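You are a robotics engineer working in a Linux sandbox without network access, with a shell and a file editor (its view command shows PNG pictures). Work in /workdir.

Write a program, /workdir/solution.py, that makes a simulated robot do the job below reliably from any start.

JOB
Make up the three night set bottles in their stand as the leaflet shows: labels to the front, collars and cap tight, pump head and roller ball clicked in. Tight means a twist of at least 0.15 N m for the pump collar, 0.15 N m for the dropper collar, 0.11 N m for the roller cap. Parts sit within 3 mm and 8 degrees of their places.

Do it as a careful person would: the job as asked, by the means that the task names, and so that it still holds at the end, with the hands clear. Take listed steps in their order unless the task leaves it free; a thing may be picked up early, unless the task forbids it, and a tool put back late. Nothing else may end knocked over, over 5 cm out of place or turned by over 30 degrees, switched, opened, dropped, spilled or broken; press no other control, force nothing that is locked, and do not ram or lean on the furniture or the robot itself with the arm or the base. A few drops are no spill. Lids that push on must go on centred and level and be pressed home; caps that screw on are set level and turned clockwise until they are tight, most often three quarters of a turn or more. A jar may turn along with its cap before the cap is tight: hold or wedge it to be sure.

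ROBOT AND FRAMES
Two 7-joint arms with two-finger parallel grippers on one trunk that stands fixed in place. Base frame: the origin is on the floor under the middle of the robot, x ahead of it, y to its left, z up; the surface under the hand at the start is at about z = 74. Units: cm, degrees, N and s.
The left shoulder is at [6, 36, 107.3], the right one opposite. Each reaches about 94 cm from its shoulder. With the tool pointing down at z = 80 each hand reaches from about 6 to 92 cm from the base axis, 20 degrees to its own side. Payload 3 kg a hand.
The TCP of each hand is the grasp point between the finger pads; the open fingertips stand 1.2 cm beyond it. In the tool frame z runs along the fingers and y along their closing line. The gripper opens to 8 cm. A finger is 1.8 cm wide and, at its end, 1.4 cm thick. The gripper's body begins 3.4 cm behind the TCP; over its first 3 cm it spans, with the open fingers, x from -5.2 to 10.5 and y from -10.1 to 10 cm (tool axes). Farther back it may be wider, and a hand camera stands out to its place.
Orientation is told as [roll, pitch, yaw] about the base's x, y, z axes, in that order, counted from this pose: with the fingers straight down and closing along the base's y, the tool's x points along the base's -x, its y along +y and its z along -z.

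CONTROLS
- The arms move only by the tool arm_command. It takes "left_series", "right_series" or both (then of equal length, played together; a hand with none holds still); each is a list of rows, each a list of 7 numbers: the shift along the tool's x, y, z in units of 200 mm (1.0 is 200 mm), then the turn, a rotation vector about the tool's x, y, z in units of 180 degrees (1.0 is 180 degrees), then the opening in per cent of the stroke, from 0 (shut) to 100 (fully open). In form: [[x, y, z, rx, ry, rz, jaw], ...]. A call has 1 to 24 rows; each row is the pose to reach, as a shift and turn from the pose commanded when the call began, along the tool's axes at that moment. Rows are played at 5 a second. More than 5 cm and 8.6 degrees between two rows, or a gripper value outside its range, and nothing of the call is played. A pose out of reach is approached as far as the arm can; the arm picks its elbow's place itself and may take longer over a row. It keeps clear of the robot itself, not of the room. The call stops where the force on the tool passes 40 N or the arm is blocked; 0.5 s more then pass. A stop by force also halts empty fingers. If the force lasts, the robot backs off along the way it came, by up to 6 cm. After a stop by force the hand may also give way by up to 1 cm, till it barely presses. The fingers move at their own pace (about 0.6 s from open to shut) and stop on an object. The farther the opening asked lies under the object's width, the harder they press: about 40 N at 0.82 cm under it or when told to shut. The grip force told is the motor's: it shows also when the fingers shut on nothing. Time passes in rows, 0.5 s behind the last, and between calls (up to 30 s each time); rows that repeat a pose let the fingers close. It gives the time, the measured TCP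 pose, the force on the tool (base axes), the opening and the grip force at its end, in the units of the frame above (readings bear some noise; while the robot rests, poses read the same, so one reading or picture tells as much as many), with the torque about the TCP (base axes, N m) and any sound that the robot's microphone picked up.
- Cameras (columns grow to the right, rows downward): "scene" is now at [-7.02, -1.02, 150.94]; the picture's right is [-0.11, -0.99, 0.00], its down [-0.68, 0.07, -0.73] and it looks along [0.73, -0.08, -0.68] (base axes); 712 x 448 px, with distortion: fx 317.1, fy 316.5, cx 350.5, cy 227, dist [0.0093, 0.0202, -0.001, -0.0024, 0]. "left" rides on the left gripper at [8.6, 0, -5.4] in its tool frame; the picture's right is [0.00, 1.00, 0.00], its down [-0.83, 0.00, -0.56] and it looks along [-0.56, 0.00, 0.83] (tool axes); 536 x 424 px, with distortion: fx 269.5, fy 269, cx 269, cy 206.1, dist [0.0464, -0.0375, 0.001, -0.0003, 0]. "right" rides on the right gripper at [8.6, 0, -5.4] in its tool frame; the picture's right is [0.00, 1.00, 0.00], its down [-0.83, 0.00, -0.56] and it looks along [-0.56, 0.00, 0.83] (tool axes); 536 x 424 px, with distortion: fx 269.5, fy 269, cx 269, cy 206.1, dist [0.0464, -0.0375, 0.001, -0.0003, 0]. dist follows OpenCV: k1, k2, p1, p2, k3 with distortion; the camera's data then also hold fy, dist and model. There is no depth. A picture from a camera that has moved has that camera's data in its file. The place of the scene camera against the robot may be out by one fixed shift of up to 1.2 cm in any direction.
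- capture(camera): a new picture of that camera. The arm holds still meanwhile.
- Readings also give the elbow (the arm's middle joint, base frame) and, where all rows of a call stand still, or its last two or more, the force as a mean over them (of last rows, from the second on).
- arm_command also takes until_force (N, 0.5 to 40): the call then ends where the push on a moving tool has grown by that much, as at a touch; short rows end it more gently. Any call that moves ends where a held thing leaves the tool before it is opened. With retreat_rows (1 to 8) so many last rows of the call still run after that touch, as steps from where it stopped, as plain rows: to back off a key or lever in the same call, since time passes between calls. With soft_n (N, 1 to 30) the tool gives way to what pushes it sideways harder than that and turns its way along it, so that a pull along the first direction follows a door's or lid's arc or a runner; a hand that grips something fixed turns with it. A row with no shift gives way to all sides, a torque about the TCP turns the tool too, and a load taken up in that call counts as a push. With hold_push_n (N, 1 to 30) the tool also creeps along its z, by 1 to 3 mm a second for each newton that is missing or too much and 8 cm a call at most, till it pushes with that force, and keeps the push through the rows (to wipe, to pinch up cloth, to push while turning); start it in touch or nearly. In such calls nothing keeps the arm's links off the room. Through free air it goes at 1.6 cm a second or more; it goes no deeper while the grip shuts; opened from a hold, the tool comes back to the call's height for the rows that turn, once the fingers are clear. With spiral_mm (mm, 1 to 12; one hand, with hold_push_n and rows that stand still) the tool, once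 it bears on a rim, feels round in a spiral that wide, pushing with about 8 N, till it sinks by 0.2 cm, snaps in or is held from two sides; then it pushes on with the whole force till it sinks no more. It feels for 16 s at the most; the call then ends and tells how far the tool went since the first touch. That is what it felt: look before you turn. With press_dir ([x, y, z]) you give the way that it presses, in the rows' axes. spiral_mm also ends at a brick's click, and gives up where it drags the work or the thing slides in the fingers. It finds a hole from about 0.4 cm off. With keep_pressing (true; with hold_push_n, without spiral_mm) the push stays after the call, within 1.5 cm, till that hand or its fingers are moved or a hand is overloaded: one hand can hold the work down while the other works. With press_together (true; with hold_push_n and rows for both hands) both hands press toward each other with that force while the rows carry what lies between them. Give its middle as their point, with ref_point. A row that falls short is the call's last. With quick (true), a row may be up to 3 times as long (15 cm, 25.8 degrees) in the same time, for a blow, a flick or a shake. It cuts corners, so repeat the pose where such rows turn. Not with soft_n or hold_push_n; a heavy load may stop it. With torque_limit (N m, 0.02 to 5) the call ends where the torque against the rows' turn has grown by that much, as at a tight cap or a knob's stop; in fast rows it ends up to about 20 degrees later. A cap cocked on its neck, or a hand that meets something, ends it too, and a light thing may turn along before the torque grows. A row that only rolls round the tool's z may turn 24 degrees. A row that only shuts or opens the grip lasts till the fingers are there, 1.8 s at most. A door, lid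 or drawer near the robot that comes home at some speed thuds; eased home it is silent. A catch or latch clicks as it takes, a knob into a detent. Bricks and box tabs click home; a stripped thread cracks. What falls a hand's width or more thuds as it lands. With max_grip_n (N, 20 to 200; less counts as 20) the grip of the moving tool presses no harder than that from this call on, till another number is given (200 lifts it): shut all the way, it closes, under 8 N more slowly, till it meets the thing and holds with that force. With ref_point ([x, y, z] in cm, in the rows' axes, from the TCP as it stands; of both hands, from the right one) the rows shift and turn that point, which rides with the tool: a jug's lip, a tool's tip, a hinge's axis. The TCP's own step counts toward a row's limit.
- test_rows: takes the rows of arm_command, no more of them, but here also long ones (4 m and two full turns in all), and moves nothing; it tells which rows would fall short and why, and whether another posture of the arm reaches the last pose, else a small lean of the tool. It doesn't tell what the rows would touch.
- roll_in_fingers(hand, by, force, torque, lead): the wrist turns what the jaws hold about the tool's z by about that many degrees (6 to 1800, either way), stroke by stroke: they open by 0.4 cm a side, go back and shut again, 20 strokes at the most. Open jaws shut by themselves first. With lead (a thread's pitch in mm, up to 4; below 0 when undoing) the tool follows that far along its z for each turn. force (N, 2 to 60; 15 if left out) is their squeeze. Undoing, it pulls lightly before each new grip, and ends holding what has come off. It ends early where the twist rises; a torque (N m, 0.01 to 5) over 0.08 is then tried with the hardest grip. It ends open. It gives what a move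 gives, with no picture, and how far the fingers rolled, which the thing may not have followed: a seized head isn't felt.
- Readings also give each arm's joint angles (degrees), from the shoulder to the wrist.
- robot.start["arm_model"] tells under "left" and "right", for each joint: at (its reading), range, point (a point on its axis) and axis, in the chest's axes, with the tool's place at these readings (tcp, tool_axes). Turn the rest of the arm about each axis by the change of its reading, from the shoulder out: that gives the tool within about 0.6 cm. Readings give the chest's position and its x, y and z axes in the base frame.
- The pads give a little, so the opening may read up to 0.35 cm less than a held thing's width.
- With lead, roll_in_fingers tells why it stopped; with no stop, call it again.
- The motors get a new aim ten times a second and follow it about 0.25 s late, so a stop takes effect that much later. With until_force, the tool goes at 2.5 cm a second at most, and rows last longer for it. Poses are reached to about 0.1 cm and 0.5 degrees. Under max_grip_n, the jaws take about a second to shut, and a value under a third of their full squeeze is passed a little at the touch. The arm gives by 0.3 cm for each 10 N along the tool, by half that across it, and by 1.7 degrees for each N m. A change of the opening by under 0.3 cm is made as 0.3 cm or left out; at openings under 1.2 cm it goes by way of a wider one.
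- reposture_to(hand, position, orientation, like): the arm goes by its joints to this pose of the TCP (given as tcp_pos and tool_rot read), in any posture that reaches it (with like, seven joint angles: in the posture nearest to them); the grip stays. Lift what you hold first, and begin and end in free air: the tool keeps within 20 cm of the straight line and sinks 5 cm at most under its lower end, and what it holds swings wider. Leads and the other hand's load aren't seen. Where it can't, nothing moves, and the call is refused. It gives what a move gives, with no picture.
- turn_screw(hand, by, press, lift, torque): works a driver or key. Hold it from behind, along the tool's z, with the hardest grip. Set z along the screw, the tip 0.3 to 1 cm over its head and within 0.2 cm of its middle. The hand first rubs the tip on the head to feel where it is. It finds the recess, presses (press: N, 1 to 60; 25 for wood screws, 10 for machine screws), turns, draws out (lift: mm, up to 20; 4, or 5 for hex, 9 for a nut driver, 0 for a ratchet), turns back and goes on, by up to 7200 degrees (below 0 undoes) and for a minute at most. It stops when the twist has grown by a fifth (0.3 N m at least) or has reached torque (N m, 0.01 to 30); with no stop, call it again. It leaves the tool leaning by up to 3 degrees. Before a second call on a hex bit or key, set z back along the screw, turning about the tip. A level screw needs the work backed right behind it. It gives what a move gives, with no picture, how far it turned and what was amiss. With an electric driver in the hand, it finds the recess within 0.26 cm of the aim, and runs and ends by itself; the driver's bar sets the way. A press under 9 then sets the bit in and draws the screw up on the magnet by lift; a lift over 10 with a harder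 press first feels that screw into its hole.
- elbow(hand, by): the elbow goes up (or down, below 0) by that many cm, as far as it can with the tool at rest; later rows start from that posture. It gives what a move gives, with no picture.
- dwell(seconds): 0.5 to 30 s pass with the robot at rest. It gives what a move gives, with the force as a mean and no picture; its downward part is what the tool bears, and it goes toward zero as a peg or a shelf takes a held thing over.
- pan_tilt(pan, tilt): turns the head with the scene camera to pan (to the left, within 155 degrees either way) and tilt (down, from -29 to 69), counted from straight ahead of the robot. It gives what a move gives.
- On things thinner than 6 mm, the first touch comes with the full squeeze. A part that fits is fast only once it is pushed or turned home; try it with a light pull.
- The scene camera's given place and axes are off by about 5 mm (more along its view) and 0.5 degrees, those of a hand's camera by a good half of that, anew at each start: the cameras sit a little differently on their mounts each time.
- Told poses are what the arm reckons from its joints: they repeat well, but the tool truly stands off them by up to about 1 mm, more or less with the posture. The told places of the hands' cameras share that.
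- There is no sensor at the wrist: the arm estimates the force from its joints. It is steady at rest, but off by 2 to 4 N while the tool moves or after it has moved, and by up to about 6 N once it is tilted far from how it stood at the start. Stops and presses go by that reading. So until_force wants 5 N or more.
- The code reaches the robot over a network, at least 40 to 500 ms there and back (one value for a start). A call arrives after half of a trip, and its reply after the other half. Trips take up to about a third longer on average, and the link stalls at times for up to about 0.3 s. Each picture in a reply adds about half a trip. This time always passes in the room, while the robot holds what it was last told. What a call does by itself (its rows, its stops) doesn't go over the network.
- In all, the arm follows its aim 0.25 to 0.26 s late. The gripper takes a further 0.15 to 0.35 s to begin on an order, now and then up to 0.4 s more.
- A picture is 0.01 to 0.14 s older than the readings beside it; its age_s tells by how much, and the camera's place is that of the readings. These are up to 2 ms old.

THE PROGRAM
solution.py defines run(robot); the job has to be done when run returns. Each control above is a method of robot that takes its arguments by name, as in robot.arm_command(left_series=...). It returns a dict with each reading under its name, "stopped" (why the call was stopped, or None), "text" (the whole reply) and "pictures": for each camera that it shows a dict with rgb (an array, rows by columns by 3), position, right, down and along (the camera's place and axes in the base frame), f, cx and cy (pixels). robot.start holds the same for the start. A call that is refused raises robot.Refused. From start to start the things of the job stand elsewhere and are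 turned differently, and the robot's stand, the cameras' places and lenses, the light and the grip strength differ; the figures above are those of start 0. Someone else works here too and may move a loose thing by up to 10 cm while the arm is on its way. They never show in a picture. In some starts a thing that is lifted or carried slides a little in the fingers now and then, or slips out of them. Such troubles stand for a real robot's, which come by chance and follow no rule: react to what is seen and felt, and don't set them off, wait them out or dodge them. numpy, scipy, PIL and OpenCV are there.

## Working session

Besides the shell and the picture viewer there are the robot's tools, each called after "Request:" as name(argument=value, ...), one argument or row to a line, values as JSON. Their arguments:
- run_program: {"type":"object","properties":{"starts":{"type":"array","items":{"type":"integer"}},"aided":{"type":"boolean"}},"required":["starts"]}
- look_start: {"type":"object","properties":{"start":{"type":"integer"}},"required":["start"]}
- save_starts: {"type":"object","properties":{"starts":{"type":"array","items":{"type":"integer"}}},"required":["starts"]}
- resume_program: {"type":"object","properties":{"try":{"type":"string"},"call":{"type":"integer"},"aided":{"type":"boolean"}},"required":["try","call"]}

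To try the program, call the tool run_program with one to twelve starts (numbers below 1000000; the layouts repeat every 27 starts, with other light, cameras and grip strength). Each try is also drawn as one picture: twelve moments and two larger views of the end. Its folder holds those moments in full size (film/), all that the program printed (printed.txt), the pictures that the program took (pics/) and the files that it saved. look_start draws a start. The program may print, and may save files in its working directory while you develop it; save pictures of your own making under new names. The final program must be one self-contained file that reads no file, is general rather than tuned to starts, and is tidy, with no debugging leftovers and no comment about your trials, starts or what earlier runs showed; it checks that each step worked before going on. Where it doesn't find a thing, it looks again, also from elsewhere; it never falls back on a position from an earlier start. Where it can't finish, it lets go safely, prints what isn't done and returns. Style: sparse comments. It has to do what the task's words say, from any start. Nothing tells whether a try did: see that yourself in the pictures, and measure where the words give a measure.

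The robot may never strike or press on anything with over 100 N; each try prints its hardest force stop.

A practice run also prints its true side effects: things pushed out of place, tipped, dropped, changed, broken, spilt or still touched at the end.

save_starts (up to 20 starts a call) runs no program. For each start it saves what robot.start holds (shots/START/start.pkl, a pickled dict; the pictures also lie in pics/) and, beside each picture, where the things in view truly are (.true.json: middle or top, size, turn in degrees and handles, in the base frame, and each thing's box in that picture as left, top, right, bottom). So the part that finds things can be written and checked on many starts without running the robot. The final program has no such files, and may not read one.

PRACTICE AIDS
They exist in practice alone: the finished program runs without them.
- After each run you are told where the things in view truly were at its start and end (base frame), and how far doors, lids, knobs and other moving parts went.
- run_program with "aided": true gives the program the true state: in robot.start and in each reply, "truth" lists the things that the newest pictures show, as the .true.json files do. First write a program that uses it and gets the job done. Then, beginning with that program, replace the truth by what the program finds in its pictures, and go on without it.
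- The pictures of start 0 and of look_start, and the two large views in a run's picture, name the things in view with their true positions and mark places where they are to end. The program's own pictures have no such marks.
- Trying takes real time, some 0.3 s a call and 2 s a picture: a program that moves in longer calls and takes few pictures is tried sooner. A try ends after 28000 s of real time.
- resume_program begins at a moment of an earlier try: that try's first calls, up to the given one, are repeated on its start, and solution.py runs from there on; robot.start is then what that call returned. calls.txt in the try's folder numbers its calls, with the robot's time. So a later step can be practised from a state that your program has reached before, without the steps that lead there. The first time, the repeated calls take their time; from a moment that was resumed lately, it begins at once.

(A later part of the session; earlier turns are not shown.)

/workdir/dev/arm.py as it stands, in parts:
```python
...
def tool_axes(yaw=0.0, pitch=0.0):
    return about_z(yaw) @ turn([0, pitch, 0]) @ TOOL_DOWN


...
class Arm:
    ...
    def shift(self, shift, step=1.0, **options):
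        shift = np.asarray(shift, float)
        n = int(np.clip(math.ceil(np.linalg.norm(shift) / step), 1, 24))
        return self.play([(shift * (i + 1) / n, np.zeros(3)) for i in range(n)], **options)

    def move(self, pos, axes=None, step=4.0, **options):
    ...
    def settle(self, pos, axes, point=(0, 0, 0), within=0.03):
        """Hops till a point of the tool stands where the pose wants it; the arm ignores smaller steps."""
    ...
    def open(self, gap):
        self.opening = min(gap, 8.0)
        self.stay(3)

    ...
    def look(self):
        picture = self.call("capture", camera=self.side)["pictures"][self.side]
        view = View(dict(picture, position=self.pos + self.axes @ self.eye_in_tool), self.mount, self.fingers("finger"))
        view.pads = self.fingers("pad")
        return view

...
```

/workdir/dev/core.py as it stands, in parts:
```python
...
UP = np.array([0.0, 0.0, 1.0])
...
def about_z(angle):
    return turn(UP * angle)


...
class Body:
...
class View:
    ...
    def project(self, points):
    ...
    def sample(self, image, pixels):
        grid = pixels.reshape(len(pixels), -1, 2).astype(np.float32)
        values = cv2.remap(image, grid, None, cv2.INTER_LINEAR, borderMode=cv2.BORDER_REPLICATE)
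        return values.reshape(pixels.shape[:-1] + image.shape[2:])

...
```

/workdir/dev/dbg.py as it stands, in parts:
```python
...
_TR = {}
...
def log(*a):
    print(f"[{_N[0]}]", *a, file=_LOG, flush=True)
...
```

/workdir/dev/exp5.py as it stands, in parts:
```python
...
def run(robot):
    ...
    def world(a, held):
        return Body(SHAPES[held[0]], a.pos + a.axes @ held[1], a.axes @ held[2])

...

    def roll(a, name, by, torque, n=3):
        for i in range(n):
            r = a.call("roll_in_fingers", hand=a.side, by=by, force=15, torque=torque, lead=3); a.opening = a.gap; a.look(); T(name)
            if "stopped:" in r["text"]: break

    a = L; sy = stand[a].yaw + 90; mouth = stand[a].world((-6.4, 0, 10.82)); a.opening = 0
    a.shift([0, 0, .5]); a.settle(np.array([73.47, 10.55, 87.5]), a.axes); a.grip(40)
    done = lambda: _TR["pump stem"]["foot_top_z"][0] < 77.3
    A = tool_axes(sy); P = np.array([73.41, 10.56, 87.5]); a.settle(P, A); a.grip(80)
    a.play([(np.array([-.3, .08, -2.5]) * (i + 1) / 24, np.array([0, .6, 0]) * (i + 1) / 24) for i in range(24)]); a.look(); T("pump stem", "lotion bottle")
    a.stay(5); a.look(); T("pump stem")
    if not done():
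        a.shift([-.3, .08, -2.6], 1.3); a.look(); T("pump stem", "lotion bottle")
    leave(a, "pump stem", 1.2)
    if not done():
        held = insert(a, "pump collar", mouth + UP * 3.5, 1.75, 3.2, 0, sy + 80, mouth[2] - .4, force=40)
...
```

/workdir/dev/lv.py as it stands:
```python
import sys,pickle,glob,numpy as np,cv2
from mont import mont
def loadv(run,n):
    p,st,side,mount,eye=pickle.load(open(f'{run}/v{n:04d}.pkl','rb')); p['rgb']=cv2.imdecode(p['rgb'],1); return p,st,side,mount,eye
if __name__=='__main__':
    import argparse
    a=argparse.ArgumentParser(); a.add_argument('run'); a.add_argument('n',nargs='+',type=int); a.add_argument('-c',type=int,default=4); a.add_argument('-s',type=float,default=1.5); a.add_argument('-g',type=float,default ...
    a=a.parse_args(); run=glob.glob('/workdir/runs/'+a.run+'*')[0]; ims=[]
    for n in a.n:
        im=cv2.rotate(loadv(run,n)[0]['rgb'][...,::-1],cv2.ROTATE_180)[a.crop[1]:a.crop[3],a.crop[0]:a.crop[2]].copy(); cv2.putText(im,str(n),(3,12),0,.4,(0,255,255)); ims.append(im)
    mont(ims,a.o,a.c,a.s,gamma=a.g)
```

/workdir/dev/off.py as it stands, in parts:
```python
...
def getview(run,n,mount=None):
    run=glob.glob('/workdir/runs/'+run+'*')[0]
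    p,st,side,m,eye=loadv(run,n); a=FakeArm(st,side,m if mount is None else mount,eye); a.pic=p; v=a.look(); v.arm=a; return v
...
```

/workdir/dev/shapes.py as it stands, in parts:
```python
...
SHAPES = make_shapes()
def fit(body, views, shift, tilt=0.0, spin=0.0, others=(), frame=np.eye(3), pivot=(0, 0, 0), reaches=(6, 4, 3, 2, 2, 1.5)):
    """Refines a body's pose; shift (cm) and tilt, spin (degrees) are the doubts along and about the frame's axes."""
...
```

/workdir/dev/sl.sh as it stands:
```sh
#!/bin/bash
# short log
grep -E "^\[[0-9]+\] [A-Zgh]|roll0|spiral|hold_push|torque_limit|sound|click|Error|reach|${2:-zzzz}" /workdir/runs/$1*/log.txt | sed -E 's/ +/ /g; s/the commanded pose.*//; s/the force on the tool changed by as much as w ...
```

```bash
cd /workdir/dev && ./sl.sh 019 "heard|arm_24|limit|arm_5 "; tail -1 ../runs/019*/log.txt | cut -c1-200
```

```text
[9] 213s l arm_24 p[73.52 10.57 87.14] r[-0.2, -0.2, -4.3] F[0.0, 0.6, 33.3] Tz0.11 g1.08/31.7
[10] TRUE pump stem [73.5, 10.5, 83.1] [77.9, 88.3] -77.0 1
[10] TRUE lotion bottle [73.4, 10.5, 79.8] [74.8, 84.8] -95.0 0
[11] 214s l arm_5 p[73.52 10.57 87.14] r[-0.2, -0.1, -4.3] F[-0.1, 0.6, 33.5] Tz0.11 g1.08/31.9
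[12] TRUE pump stem [73.5, 10.5, 83.1] [77.9, 88.3] -77.0 1
[13] 216s l arm_3 p[73.68 10.5 87.19] r[-0.1, -0.2, -4.3] F[-3.0, 1.8, 6.3] Tz0.06 g1.08/31.5 stops so far: 1, the hardest at 56 N stopped in row 2 : the force on the tool passed its limit at 56 N (the readings are from after the stop); 
[14] TRUE pump stem [73.6, 10.5, 83.1] [77.9, 88.4] -77.0 1
[14] TRUE lotion bottle [73.4, 10.5, 79.8] [74.8, 84.9] -94.0 1
[17] TRUE pump stem [73.5, 10.6, 83.1] [77.9, 88.4] -74.0 2
[22] PICK pump collar share 0.7247544527053833 [69.057 36.983 74.408] d [ 0.057 -0.017 -0.004] -90.0000000000001
[27] grasp [ 0.04 -0.014 1.782]
[32] HELD pump collar moved [ 0.106 -0.009 -0.158] [ 0. -2. 0.] score 0.52 0.54 gap 3.13
[34] hover miss [-0.006 0.028 0.216]
[36] DOWN pump collar left 0.03
[37] TRUE pump collar [73.5, 10.5, 85.4] [84.4, 86.3] -14.0 0
[38] 256s l arm_24 {'hold_push_n': 10, 'torque_limit': 0.4} p[73.47 10.52 86.21] r[0.4, -0.1, -164.3] F[-3.0, 1.4, 9.7] Tz-0.03 g3.13/32.0 stops so far: 1, the hardest at 56 N
[39] TRUE pump collar [73.6, 10.5, 85.3] [84.4, 86.3] 105.0 0
[39] TRUE pump stem [73.6, 10.6, 83.1] [77.9, 88.3] -102.0 0
[39] TRUE lotion bottle [73.5, 10.6, 79.8] [74.8, 84.9] -95.0 1
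[44] 275s l arm_24 {'hold_push_n': 20, 'torque_limit': 0.4} p[73.67 10.5 85.97] r[0.2, 0.6, -164.0] F[-6.4, 3.4, 20.7] Tz0.23 g3.16/31.7 stops so far: 1, the hardest at 56 N
[45] TRUE pump collar [73.6, 10.5, 85.3] [84.4, 86.3] -133.0 1
[45] TRUE pump stem [73.7, 10.6, 83.1] [77.8, 88.3] -121.0 1
[45] TRUE lotion bottle [73.5, 10.5, 79.8] [74.8, 84.9] -95.0 1
[50] 292s l arm_24 {'hold_push_n': 28, 'torque_limit': 0.4} p[73.92 10.41 85.49] r[-0.5, 0.0, 20.8] F[-4.0, -1.3, 3.7] Tz-0.11 g3.1/30.5 stops so far: 1, the hardest at 56 N stopped in row 6 : the torque grew by the amount asked; 
[51] TRUE pump collar [73.9, 10.4, 85.3] [84.2, 86.3] -146.0 3
[51] TRUE pump stem [73.9, 10.4, 83.0] [77.7, 88.2] -50.0 2
[51] TRUE lotion bottle [73.6, 10.5, 79.9] [74.8, 85.0] -94.0 3
[57] TRUE pump collar [73.4, 10.6, 85.2] [84.3, 86.1] -145.0 0
[57] TRUE pump collar [73.4, 10.6, 85.2] [84.3, 86.1] -145.0 0 {}
```

```bash
cd /workdir/dev
python3 - <<'EOF'
s=open('exp5.py').read()
i=s.index('    done = lambda')
s=s[:i]+'''    A = tool_axes(sy); S = stand[a]
    a.move([*a.pos[:2], 96], A, 1)
    for tag, local, top in (("stand", (3.2, 0), 76.8), ("serum", (0, 0), 82.8), ("gel", (6.0, 0), 82.0)):
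        P = S.world((*local, 0)); P[2] = top + 9.24 + .4
        a.move([*P[:2], 96], A); a.move(P, A, 2); a.settle(P, A)
        for k in range(4):
            r = a.shift([0, 0, -2.2], .1, until_force=8); a.look(); t = _TR["pump stem"]
            log("POKE", tag, a.pos, bool(r["stopped"]), t["centre"], t["foot_top_z"], t["tilt"], t["yaw"])
            if r["stopped"]: break
        a.move([*a.pos[:2], 96], A, 1)
    a.opening = 0
    c = S.world((-6.4, 0, 10.8))
    for d in (9, 14):
        A = tool_axes(180, 0); a.move(c + np.array([-8.6 + 0.5, 0, 0]) + UP * (d + 4), A); a.look()
'''
open('exp5.py','w').write(s)
EOF
./build.sh core.py shapes.py arm.py calib.py dbg.py exp5.py; grep -h "TRUE pump stem" ../runs/011_start{13,20}/log.txt | cut -c1-100
```

```text
[120] TRUE pump stem [71.8, 11.9, 83.1] [77.9, 88.3] -86.0 0 {}
[123] TRUE pump stem [71.6, 12.0, 83.2] [78.0, 88.4] -85.0 0 {}
[126] TRUE pump stem [71.8, 11.9, 83.1] [77.8, 88.4] -91.0 3 {}
[123] TRUE pump stem [72.2, 6.8, 83.2] [77.9, 88.4] -93.0 0 {}
[126] TRUE pump stem [72.2, 6.8, 83.2] [77.9, 88.4] -92.0 1 {}
[129] TRUE pump stem [72.3, 6.7, 83.1] [77.9, 88.4] -92.0 3 {}
```

Request:
resume_program(
  try="011_start3",
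  call=128,
  aided=true,
)

```text
start 3: the program ran to its end; ended at 271 s after 37 calls; force stops 0; side effects: lotion engine is still touched; picture: runs/020_start3/film.png
truly, at the start (base frame, cm): bottle stand middle [72.9, 4.2, 75.4], turned -94.0 degrees; lotion bottle middle [76.0, 34.5, 79.4], turned -76.0 degrees; serum bottle middle [77.2, -14.7, 78.4], turned -104.0 degrees; eye gel bottle middle [76.0, 24.0, 78.0], turned -102.0 degrees; pump stem middle [76.5, 41.0, 79.8], turned -90.0 degrees; dropper pipette middle [79.5, -31.5, 79.2], turned -84.0 degrees; pump collar middle [69.0, 37.0, 75.3], turned -90.0 degrees; pump head middle [69.2, 27.8, 75.3], turned -20.0 degrees; dropper collar middle [70.6, -18.9, 75.3], turned -84.0 degrees; roller ball middle [72.6, -32.3, 75.7], turned -84.0 degrees; roller cap middle [75.2, -24.5, 76.0], turned -84.0 degrees; left serum tray middle [73.0, 31.5, 78.2], turned -90.0 degrees; right serum tray middle [75.0, -22.5, 77.3], turned -84.0 degrees
truly, at the end (base frame, cm): bottle stand middle [72.9, 4.2, 75.4], turned -94.0 degrees; lotion bottle middle [73.4, 10.6, 79.8], turned -95.0 degrees; serum bottle middle [72.9, 4.2, 78.8], turned -94.0 degrees; eye gel bottle middle [72.5, -1.8, 78.4], turned -94.0 degrees; pump stem middle [65.3, 10.6, 98.7], turned 102.0 degrees; dropper pipette middle [79.5, -31.5, 79.2], turned -84.0 degrees; pump collar middle [69.0, 37.0, 75.3], turned -90.0 degrees; pump head middle [69.2, 27.8, 75.3], turned -20.0 degrees; dropper collar middle [70.6, -18.9, 75.3], turned -84.0 degrees; roller ball middle [72.6, -32.3, 75.7], turned -84.0 degrees; roller cap middle [75.2, -24.5, 76.0], turned -84.0 degrees; left serum tray middle [73.0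, 31.5, 78.2], turned -90.0 degrees; right serum tray middle [75.0, -22.5, 77.3], turned -84.0 degrees; night set leaflet middle [105.0, 15.0, 87.3], turned -88.0 degrees
```

```bash
cd /workdir/dev && ./sl.sh 020 "heard|limit"; tail -4 ../runs/020*/log.txt | cut -c1-200
```

```text
[8] POKE stand [72.68 0.99 86.12] True [72.7, 1.0, 82.0] [76.8, 87.2] 0 -76.0
[14] POKE serum [72.99 4.14 90.24] False [72.9, 4.1, 86.1] [80.9, 91.3] 1 -76.0
[16] POKE serum [72.95 4.2 88.03] False [72.9, 4.2, 83.9] [78.7, 89.1] 1 -76.0
[18] POKE serum [72.98 4.18 85.9 ] False [72.9, 4.2, 81.8] [76.6, 87.0] 1 -76.0
[20] POKE serum [73.02 4.19 84.54] True [72.9, 4.2, 80.4] [75.2, 85.6] 1 -76.0
[27] POKE gel [72.43 -1.79 89.42] False [72.4, -1.8, 85.3] [80.1, 90.5] 1 -82.0
[29] POKE gel [72.45 -1.77 87.24] False [72.4, -1.8, 83.1] [77.9, 88.3] 1 -82.0
[31] POKE gel [72.47 -1.81 86.25] True [72.4, -1.8, 82.1] [76.9, 87.3] 0 -82.0
[34]   270s l arm_16  p[65.37 10.52 97.8 ] r[-0.1, -0.4, -179.9] F[-0.9, -2.4, 0.3] Tz-0.04 g1.08/31.6
[35]   capture left
[36]   271s l arm_2  p[ 65.2   10.61 102.84] r[0.3, 0.2, 179.6] F[0.4, -0.1, 0.8] Tz-0.05 g1.08/31.9
[37]   capture left
```

```bash
cd /workdir/dev && python3 - <<'EOF'
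PARTS=['core.py','shapes.py','arm.py','calib.py']
exec(open('/workdir/dev/off.py').read())
ims=[]
for n in (35,37):
    v=getview('020',n)
    for c in ([73.4,10.56,84.8],[72.9,4.2,82.8]):
        p=v.project(np.array([c]))[0].astype(int); print(p,v.eye)
        im=cv2.copyMakeBorder(v.rgb[...,::-1],60,60,60,60,0)[p[1]+20:p[1]+100,p[0]+20:p[0]+100]
        ims.append(cv2.resize((255*(im/255.)**.45).astype(np.uint8),None,fx=4,fy=4,interpolation=cv2.INTER_CUBIC))
cv2.imwrite('/workdir/m.png',np.hstack(ims))
EOF
```

```text
[268  36] [ 74.25   10.513 103.484]
[366  43] [ 74.25   10.513 103.484]
[267  31] [ 74.021  10.566 108.616]
[346  37] [ 74.021  10.566 108.616]
```

View /workdir/m.png

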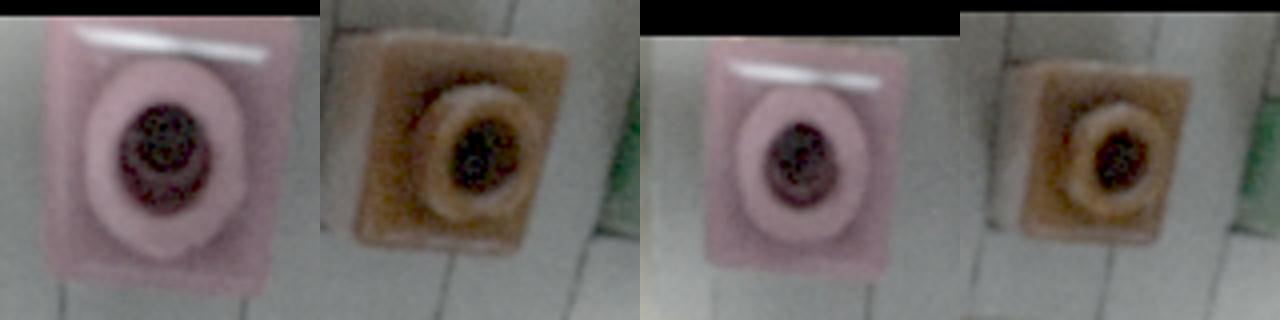

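```bash
cd /workdir/dev && python3 - <<'EOF'
PARTS=['core.py','shapes.py','arm.py','calib.py']
exec(open('/workdir/dev/off.py').read())
rows=[]
for n in (35,37):
    v=getview('020',n); ims=[]
    b=Body(SHAPES['lotion bottle'],[73.4,10.56,74.82],about_z(-94.5)); fit(b,[v],(.1,.1,.01),0,1); c=b.world((0,0,10)); print(c, v.eye)
    for d in (0,1.8,4.5,6.9):
        t=np.arange(-1.4,1.4,.01)
        P=np.stack(np.broadcast_arrays(c[0]+t[:,None],c[1]+t[None,:],c[2]-d),-1)
        im=v.sample(cv2.GaussianBlur(v.rgb.astype(np.float32),(0,0),.6),v.project(P))[...,::-1]
        im=np.clip(255*(im/70.)**.7,0,255).astype(np.uint8).copy()
        for r in (55,72): 
            for a in range(0,360,30): cv2.circle(im,(int(140+r*np.cos(np.radians(a))),int(140+r*np.sin(np.radians(a)))),1,(0,255,255) if r==55 else (255,255,0),-1)
        cv2.putText(im,str(d),(3,15),0,.5,(0,0,0)); ims.append(im)
    rows.append(np.hstack(ims))
cv2.imwrite('/workdir/m.png',np.vstack(rows))
EOF
```

```text
[73.394 10.541 84.82 ] [ 74.25   10.513 103.484]
[73.396 10.576 84.82 ] [ 74.021  10.566 108.616]
```

View /workdir/m.png

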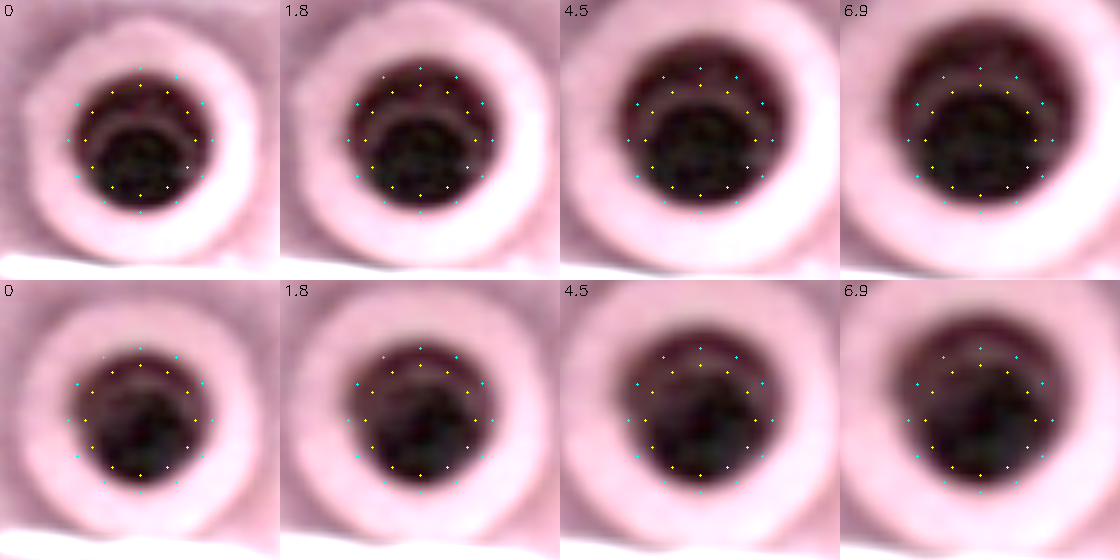

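```bash
cd /workdir; ls; ls dev; wc -l dev/*.py; cat dev/build.sh
```

```text
__pycache__
dev
m.png
m2.png
m3.png
pics
runs
shots
solution.py
start0
tab.py
arm.py
build.sh
calib.py
core.py
data.py
dbg.py
dims.pkl
exp1.py
exp2.py
exp3.py
exp4.py
exp5.py
exp6.py
fitdims.py
lib0.py
lv.py
mont.py
mounts.pkl
off.py
shapes.py
shp.py
sl.sh
t1.py
t10.py
t2.py
t3.py
t4.py
t5.py
t6.py
t7.py
t8.py
t9.py
  112 dev/arm.py
   48 dev/calib.py
  281 dev/core.py
   34 dev/data.py
   40 dev/dbg.py
  103 dev/exp1.py
   41 dev/exp2.py
  149 dev/exp3.py
  141 dev/exp4.py
  133 dev/exp5.py
  126 dev/exp6.py
   43 dev/fitdims.py
   26 dev/lib0.py
   11 dev/lv.py
   18 dev/mont.py
   33 dev/off.py
   75 dev/shapes.py
   45 dev/shp.py
   13 dev/t1.py
   16 dev/t10.py
   32 dev/t2.py
   26 dev/t3.py
   12 dev/t4.py
   41 dev/t5.py
    8 dev/t6.py
   25 dev/t7.py
   16 dev/t8.py
   10 dev/t9.py
 1658 total
#!/bin/bash
cd /workdir/dev; cat "$@" > ../solution.py; python3 -m py_compile ../solution.py
```

```bash
cd /workdir; cat dev/core.py dev/shapes.py
```

```text
import copy
import math

import numpy as np
import cv2
from scipy.spatial.transform import Rotation

UP = np.array([0.0, 0.0, 1.0])
TOOL_DOWN = np.diag([-1.0, 1.0, -1.0])


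def turn(rotvec):
    return cv2.Rodrigues(np.radians(np.asarray(rotvec, float)))[0]


def about_z(angle):
    return turn(UP * angle)


def unit(v):
    return v / np.maximum(np.linalg.norm(v, axis=-1, keepdims=True), 1e-9)


def wrap(angle):
    return (angle + 180) % 360 - 180


class Shape:
    """Edges and opaque solids of a thing, in its own frame.

    An edge sample with a radius stands for the silhouette of a rod of that radius."""

    def __init__(self):
        self.points, self.tangents, self.radii = np.zeros((0, 3)), np.zeros((0, 3)), np.zeros(0)
        self.boxes, self.rods = [], []

    def edge(self, points, tangents, radius):
        for r in (radius, -radius) if radius else (0,):
            self.points = np.vstack([self.points, points])
            self.tangents = np.vstack([self.tangents, np.broadcast_to(tangents, points.shape)])
            self.radii = np.r_[self.radii, np.full(len(points), r)]

    def line(self, a, b, radius=0, step=0.2):
        a, b = np.array(a, float), np.array(b, float)
        n = max(2, int(np.linalg.norm(b - a) / step + 0.37))
        self.edge(a + (b - a) * ((np.arange(n) + 0.5) / n)[:, None], unit(b - a), radius)

    def loop(self, corners, radius=0, step=0.2):
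        for a, b in zip(corners, corners[1:] + corners[:1]):
            self.line(a, b, radius, step)

    def ring(self, r, z, radius=0, at=(0, 0), n=32):
        a = np.arange(n) * 2 * np.pi / n
        c, s = np.cos(a), np.sin(a)
        self.edge(np.c_[at[0] + r * c, at[1] + r * s, np.full(n, z)], np.c_[-s, c, 0 * a], radius)

    def rod(self, r, z0, z1, at=(0, 0), rims=(True, True), step=0.15):
        self.line((*at, z0 + 0.05), (*at, z1 - 0.05), r, step)
        for z, drawn in zip((z0, z1), rims):
            if drawn:
                self.ring(r, z, at=at)
        self.rods.append((*at, r, z0, z1))

    def block(self, low, high, r, step=0.25):
        """A box whose edges are rounded by r."""
        low, high = np.array(low, float), np.array(high, float)
        ends = np.array([low + r, high - r])
        for axis in range(3):
            for i, j in ((0, 0), (0, 1), (1, 0), (1, 1)):
                a, b = ends.copy()
                u, v = (axis + 1) % 3, (axis + 2) % 3
                a[u] = b[u] = ends[i, u]
                a[v] = b[v] = ends[j, v]
                self.line(a, b, r, step)
            lo, hi = ends.copy()
            lo[axis], hi[axis] = low[axis], high[axis]
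            self.boxes.append((lo, hi))


def rectangle(x0, x1, y0, y1, z):
    return [(x0, y0, z), (x1, y0, z), (x1, y1, z), (x0, y1, z)]


def front_rectangle(half, y, z0, z1):
    return [(-half, y, z0), (half, y, z0), (half, y, z1), (-half, y, z1)]


class Body:
    def __init__(self, shape, pos, axes):
        self.shape, self.pos, self.axes = shape, np.array(pos, float), np.array(axes, float)

    def world(self, local):
        return self.pos + np.asarray(local, float) @ self.axes.T

    @property
    def yaw(self):
        return math.degrees(math.atan2(self.axes[1, 0], self.axes[0, 0]))

    def outline(self, eye):
        s = self.shape
        points, tangents = self.world(s.points), s.tangents @ self.axes.T
        to_eye = eye - points
        to_eye -= tangents * (to_eye * tangents).sum(1, keepdims=True)
        sine = np.clip(np.abs(s.radii) / np.maximum(np.linalg.norm(to_eye, axis=1), 1e-6), 0, 1)
        to_eye = unit(to_eye)
        side = np.cross(tangents, to_eye) * (s.radii * np.sqrt(1 - sine ** 2))[:, None]
        return points + side + to_eye * (np.abs(s.radii) * sine)[:, None], tangents

    def hides(self, points, eye, margin):
        """Which points this body, grown by margin, covers as seen from eye."""
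        start = (points - self.pos) @ self.axes
        way = (eye - points) @ self.axes
        way[np.abs(way) < 1e-9] = 1e-9
        hidden = np.zeros(len(points), bool)
        for low, high in self.shape.boxes:
            a, b = (low - margin - start) / way, (high + margin - start) / way
            hidden |= np.maximum(np.minimum(a, b).max(1), 0) < np.minimum(np.maximum(a, b).min(1), 1)
        flat = (way[:, :2] ** 2).sum(1)
        for x, y, r, z0, z1 in self.shape.rods:
            offset = start[:, :2] - (x, y)
            mid = -(offset * way[:, :2]).sum(1) / flat
            half = np.sqrt(np.maximum(mid ** 2 - ((offset ** 2).sum(1) - (r + margin) ** 2) / flat, 0))
            a, b = (z0 - margin - start[:, 2]) / way[:, 2], (z1 + margin - start[:, 2]) / way[:, 2]
            enter = np.maximum(np.maximum(mid - half, np.minimum(a, b)), 0)
            hidden |= enter < np.minimum(np.minimum(mid + half, np.maximum(a, b)), 1)
        return hidden


class View:
    """A picture with its camera; mount is the camera's shift (cm) and turn (degrees) in its own axes."""

    def __init__(self, picture, mount, blockers=()):
        self.rgb = np.ascontiguousarray(picture["rgb"])
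        self.told_eye = np.array(picture["position"], float)
        u, _, vt = np.linalg.svd(np.array([picture[k] for k in ("right", "down", "along")], float))
        self.told_axes = u @ vt
        self.focal = np.array([picture["f"], picture.get("fy", picture["f"])], float)
        self.centre = np.array([picture["cx"], picture["cy"]], float)
        self.dist = np.array(picture.get("dist", np.zeros(5)), float)
        self.size = np.array(self.rgb.shape[1::-1])
        self.blockers = list(blockers)
        self.tone = cv2.GaussianBlur(np.sqrt(self.rgb.astype(np.float32) + 10), (0, 0), 0.6)
        self.slopes = {}
        self.mount(mount)

    def mount(self, mount):
        self.eye = self.told_eye + mount[:3] @ self.told_axes
        self.axes = turn(mount[3:]) @ self.told_axes

    def bare(self):
        view = copy.copy(self)
        view.blockers = []
        return view

    def project(self, points):
        p = (points - self.eye) @ self.axes.T
        depth = np.maximum(p[..., 2], 1e-3)
        x, y = np.clip(p[..., 0] / depth, -1.6, 1.6), np.clip(p[..., 1] / depth, -1.2, 1.2)
        k1, k2, p1, p2, k3 = self.dist
        r2 = x * x + y * y
        gain = 1 + r2 * (k1 + r2 * (k2 + r2 * k3))
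        bent = np.stack([x * gain + 2 * p1 * x * y + p2 * (r2 + 2 * x * x),
                         y * gain + 2 * p2 * x * y + p1 * (r2 + 2 * y * y)], -1)
        bent[(p[..., 2] < 1) | (r2 > 2.2)] = 9
        return bent * self.focal + self.centre

    def rays(self, pixels):
        pixels = (np.asarray(pixels, float).reshape(-1, 1, 2) - self.centre) / self.focal
        flat = cv2.undistortPoints(pixels, np.eye(3), self.dist)[:, 0]
        return np.c_[flat, np.ones(len(flat))] @ self.axes

    def on_level(self, pixels, z):
        rays = self.rays(pixels)
        return self.eye + rays * ((z - self.eye[2]) / np.minimum(rays[:, 2:], -1e-3))

    def inside(self, pixels, border=3):
        return ((pixels > border) & (pixels < self.size - 1 - border)).all(-1)

    def sample(self, image, pixels):
        grid = pixels.reshape(len(pixels), -1, 2).astype(np.float32)
        values = cv2.remap(image, grid, None, cv2.INTER_LINEAR, borderMode=cv2.BORDER_REPLICATE)
        return values.reshape(pixels.shape[:-1] + image.shape[2:])

    def edges_of(self, body, others=()):
        """Indices, pixels and normals of the body's edge samples that are in plain sight."""
        points, tangents = body.outline(self.eye)
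        pixels = self.project(points)
        along = (self.project(points + 0.02 * tangents) - pixels) / 0.02
        scale = self.focal[0] / np.linalg.norm(points - self.eye, axis=1)
        seen = self.inside(pixels) & (np.linalg.norm(along, axis=1) > 0.3 * scale)
        seen &= ~body.hides(points, self.eye, -0.012)
        for other in others:
            if other is not body:
                seen &= ~other.hides(points, self.eye, -0.012)
        for blocker in self.blockers:
            if blocker.shape is not body.shape:
                seen &= ~blocker.hides(points, self.eye, 0.1)
        index = np.flatnonzero(seen)
        return index, pixels[index], unit(along[index]) @ np.array([[0, 1.0], [-1, 0]])

    def edge_score(self, body, shifts, blur=1.0, others=(), most=160):
        """How well the body's edges would lie on the picture's at each shift, and how many were tried."""
        if blur not in self.slopes:
            smooth = cv2.GaussianBlur(self.tone, (0, 0), blur)
            gx, gy = (cv2.Sobel(smooth, -1, k, 1 - k, scale=(0.6 + blur) / 8) for k in (1, 0))
            self.slopes[blur] = np.dstack([(gx * gx - gy * gy).sum(2), (2 * gx * gy).sum(2)])
        index, _, normals = self.edges_of(body, others)
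        count = len(index)
        if count < 5:
            return np.zeros(len(shifts)), 0
        some = np.unique(np.linspace(0, count - 1, most).astype(int))
        (nx, ny), points = normals[some].T, body.outline(self.eye)[0][index[some]]
        scores = []
        for part in np.array_split(shifts, len(shifts) // 2000 + 1):
            pixels = self.project(points + part[:, None])
            slope = self.sample(self.slopes[blur], pixels)
            across = np.sqrt(np.maximum(slope[..., 0] * (nx * nx - ny * ny) + slope[..., 1] * 2 * nx * ny, 0))
            scores.append((across / (across + 0.6) * self.inside(pixels)).mean(1))
        return np.concatenate(scores), count

    def nearest_edges(self, pixels, normals, reach):
        """Offset along each normal to the likeliest edge within reach, and that edge's strength."""
        steps = np.arange(-reach - 1.5, reach + 1.6, 0.5)
        line = pixels[:, None] + normals[:, None] * steps[:, None]
        sideways = normals[:, None, ::-1] * (1, -1)
        profile = sum(self.sample(self.tone, line + k * sideways) for k in (-1, 0, 1)) / 3
        slope = np.linalg.norm(profile[:, 2:] - profile[:, :-2], axis=2)
        left, mid, right = slope[:, :-2], slope[:, 1:-1], slope[:, 2:]
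        steps = steps[2:-2]
        score = np.where((mid >= left) & (mid > right), np.minimum(mid, 1.5) * np.exp(-(steps / reach) ** 2), 0)
        pick = np.arange(len(pixels)), score.argmax(1)
        left, mid, right = left[pick], mid[pick], right[pick]
        offset = steps[pick[1]] + 0.25 * (right - left) / np.maximum(2 * mid - left - right, 1e-6)
        return offset, np.where(score[pick] > 0, mid, 0)


def adjust(place, spread, pairs, others=(), reaches=(6, 4, 3, 2, 2, 1.5)):
    """Moves the parameters that place() applies till the bodies' edges lie on those in the views.

    Returns the parameters and the share of the edge samples that were matched."""
    spread = np.asarray(spread, float)
    x = np.zeros(len(spread))
    share = 0.0
    for reach in reaches:
        place(x)
        found = []
        for view, body in pairs:
            index, pixels, normals = view.edges_of(body, others)
            if len(index):
                offset, strength = view.nearest_edges(pixels, normals, reach)
                found.append((view, body, index, pixels, normals, offset, strength))
        if not found:
            return x, 0.0
        offset = np.concatenate([f[5] for f in found])
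        trust = np.clip((np.concatenate([f[6] for f in found]) - 0.15) / 0.5, 0, 1)
        slopes = np.zeros((len(offset), len(x)))
        for k, step in enumerate(np.eye(len(x)) * 1e-3):
            place(x + step)
            slopes[:, k] = np.concatenate([((view.project(body.outline(view.eye)[0][index]) - pixels) * normals).sum(1)
                                           for view, body, index, pixels, normals, _, _ in found]) / 1e-3
        change = np.zeros(len(x))
        for _ in range(6):
            weight = trust / (1 + ((offset - slopes @ change) / (0.3 * reach)) ** 2) ** 2
            change = np.linalg.solve(slopes.T @ (slopes * weight[:, None]) + np.diag(spread ** -2),
                                     slopes.T @ (weight * offset) - x / spread ** 2)
        x = x + change
        share = float(np.mean((np.abs(offset - slopes @ change) < 0.8) * trust))
    place(x)
    return x, share


def grid(spans, step):
    """Shifts within the given half spans, or (low, high) pairs, along three axes."""
    spans = [span if np.ndim(span) else (-span, span) for span in spans]
    ticks = [np.arange(math.ceil(low / step - 1e-6), math.floor(high / step + 1e-6) + 1) * step for low, high in spans]
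    return np.stack(np.meshgrid(*ticks, indexing="ij"), -1).reshape(-1, 3)


def scores_at(pairs, shifts, blur=1.0, others=()):
    tried = [view.edge_score(body, shifts, blur, others) for view, body in pairs]
    return sum(score * count for score, count in tried) / max(sum(count for _, count in tried), 1)


STAND_TOP, STAND_HALF, POCKET_FLOOR, TRAY_FLOOR = 2.8, (10.0, 3.8), 0.8, 0.4
# pocket's place along the stand, half width, shoulder, neck radius, bore radius, height, label (half width, foot, top)
BOTTLES = {"lotion bottle": (-6.4, 1.9, 8.6, 1.2, 0.72, 10.0, (1.52, 2.37, 7.21)),
           "serum bottle": (0.0, 1.6, 6.6, 0.89, 0.57, 8.0, (1.22, 2.39, 6.03)),
           "eye gel bottle": (6.0, 1.3, 5.8, 0.79, 0.52, 7.2, (0.92, 2.37, 5.23))}
# outer radius, height, radius of the hole
CAPS = {"pump collar": (1.6, 1.75, 0.62), "dropper collar": (1.3, 1.8, 0.62), "roller cap": (1.2, 3.15, 0)}


def make_shapes():
    """The things as the leaflet draws them: z up, the front along -y. Inserts count from their seating face."""
    shapes = {}
    s = shapes["stand"] = Shape()
    hx, hy = STAND_HALF
    s.loop(rectangle(-hx + 0.02, hx - 0.02, -hy, hy, STAND_TOP), step=0.4)
    s.loop(front_rectangle(4.52, -hy, 0.89, 2.31), step=0.4)
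    s.boxes.append((np.array([-hx, -hy, 0]), np.array([hx, hy, STAND_TOP])))
    for name, (at, half, shoulder, neck, bore, height, (label, foot, top)) in BOTTLES.items():
        pocket = half + 0.045
        shapes["stand"].loop(rectangle(at - pocket, at + pocket, -pocket, pocket, STAND_TOP))
        s = shapes[name] = Shape()
        s.block((-half + 0.015, -half + 0.015, 0), (half - 0.015, half - 0.015, shoulder), 0.25)
        s.rod(neck, shoulder, height - 0.04, rims=(False, True))
        s.ring(bore, height - 0.04)
        s.loop(front_rectangle(label, -half - 0.005, foot, top))
    for name, (radius, height, hole) in CAPS.items():
        s = shapes[name] = Shape()
        s.rod(radius, 0, height)
        if hole:
            s.ring(hole, height)
    s = shapes["pump stem"] = Shape()
    s.rod(1.14, 0, 0.2)
    s.rod(0.6, 0.2, 1.4, rims=(False, True))
    s.rod(0.28, 1.4, 2.6, rims=(False, True))
    s.rod(0.55, -3.0, 0, rims=(False, False))
    s.rod(0.17, -7.8, -3.5, rims=(False, False))
    s = shapes["pipette"] = Shape()
    s.rod(0.83, 0, 0.12, rims=(True, False))
    s.rod(0.59, 0.12, 2.6, rims=(False, False))
    s.ring(0.001, 2.6, 0.59, n=8)
    s.rod(0.3, -5.2, 0, rims=(False, False))
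    s = shapes["roller ball"] = Shape()
    s.rod(0.755, 0, 0.88)
    s.ring(0.45, 0.88)
    s.rod(0.52, -0.8, 0, rims=(True, False))
    s = shapes["pump head"] = Shape()
    s.rod(0.9, 0, 1.72)
    s.block((-0.35, -2.39, 1.15), (0.35, -0.8, 1.7), 0.08, 0.15)
    s = shapes["pad"] = Shape()
    for x, z, end in ((0.87, 0.85, 1.3), (0.87, -0.65, 0.83), (-0.87, -0.65, 0.83)):
        s.line((x, 0.25, z), (x, end, z), step=0.1)
    s.line((0.87, 0.93, -0.55), (0.87, 0.93, 0.75), step=0.1)
    s.line((0.87, 1.415, -0.45), (0.87, 1.415, 0.75), step=0.1)
    s = shapes["finger"] = Shape()
    for low, high in (((-0.9, -0.03, -0.65), (0.9, 1.4, 0.9)), ((-0.9, 0.9, -1.6), (0.9, 2.1, -0.65)),
                      ((-1.0, 1.3, -2.4), (1.0, 2.8, -1.5)), ((-1.1, 1.4, -5), (1.1, 3.3, -2.3))):
        s.boxes.append((np.array(low), np.array(high)))
    return shapes


SHAPES = make_shapes()


def fit(body, views, shift, tilt=0.0, spin=0.0, others=(), frame=np.eye(3), pivot=(0, 0, 0), reaches=(6, 4, 3, 2, 2, 1.5)):
    """Refines a body's pose; shift (cm) and tilt, spin (degrees) are the doubts along and about the frame's axes."""
    point, axes = body.world(pivot), body.axes.copy()

    def place(x):
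        body.axes = turn(frame @ x[3:]) @ axes
        body.pos = point + frame @ x[:3] - body.axes @ pivot

    spread = np.maximum(np.r_[np.broadcast_to(shift, 3), np.broadcast_to(tilt, 2), spin], 1e-4)
    return adjust(place, spread, [(view, body) for view in views], others, reaches)[1]
```

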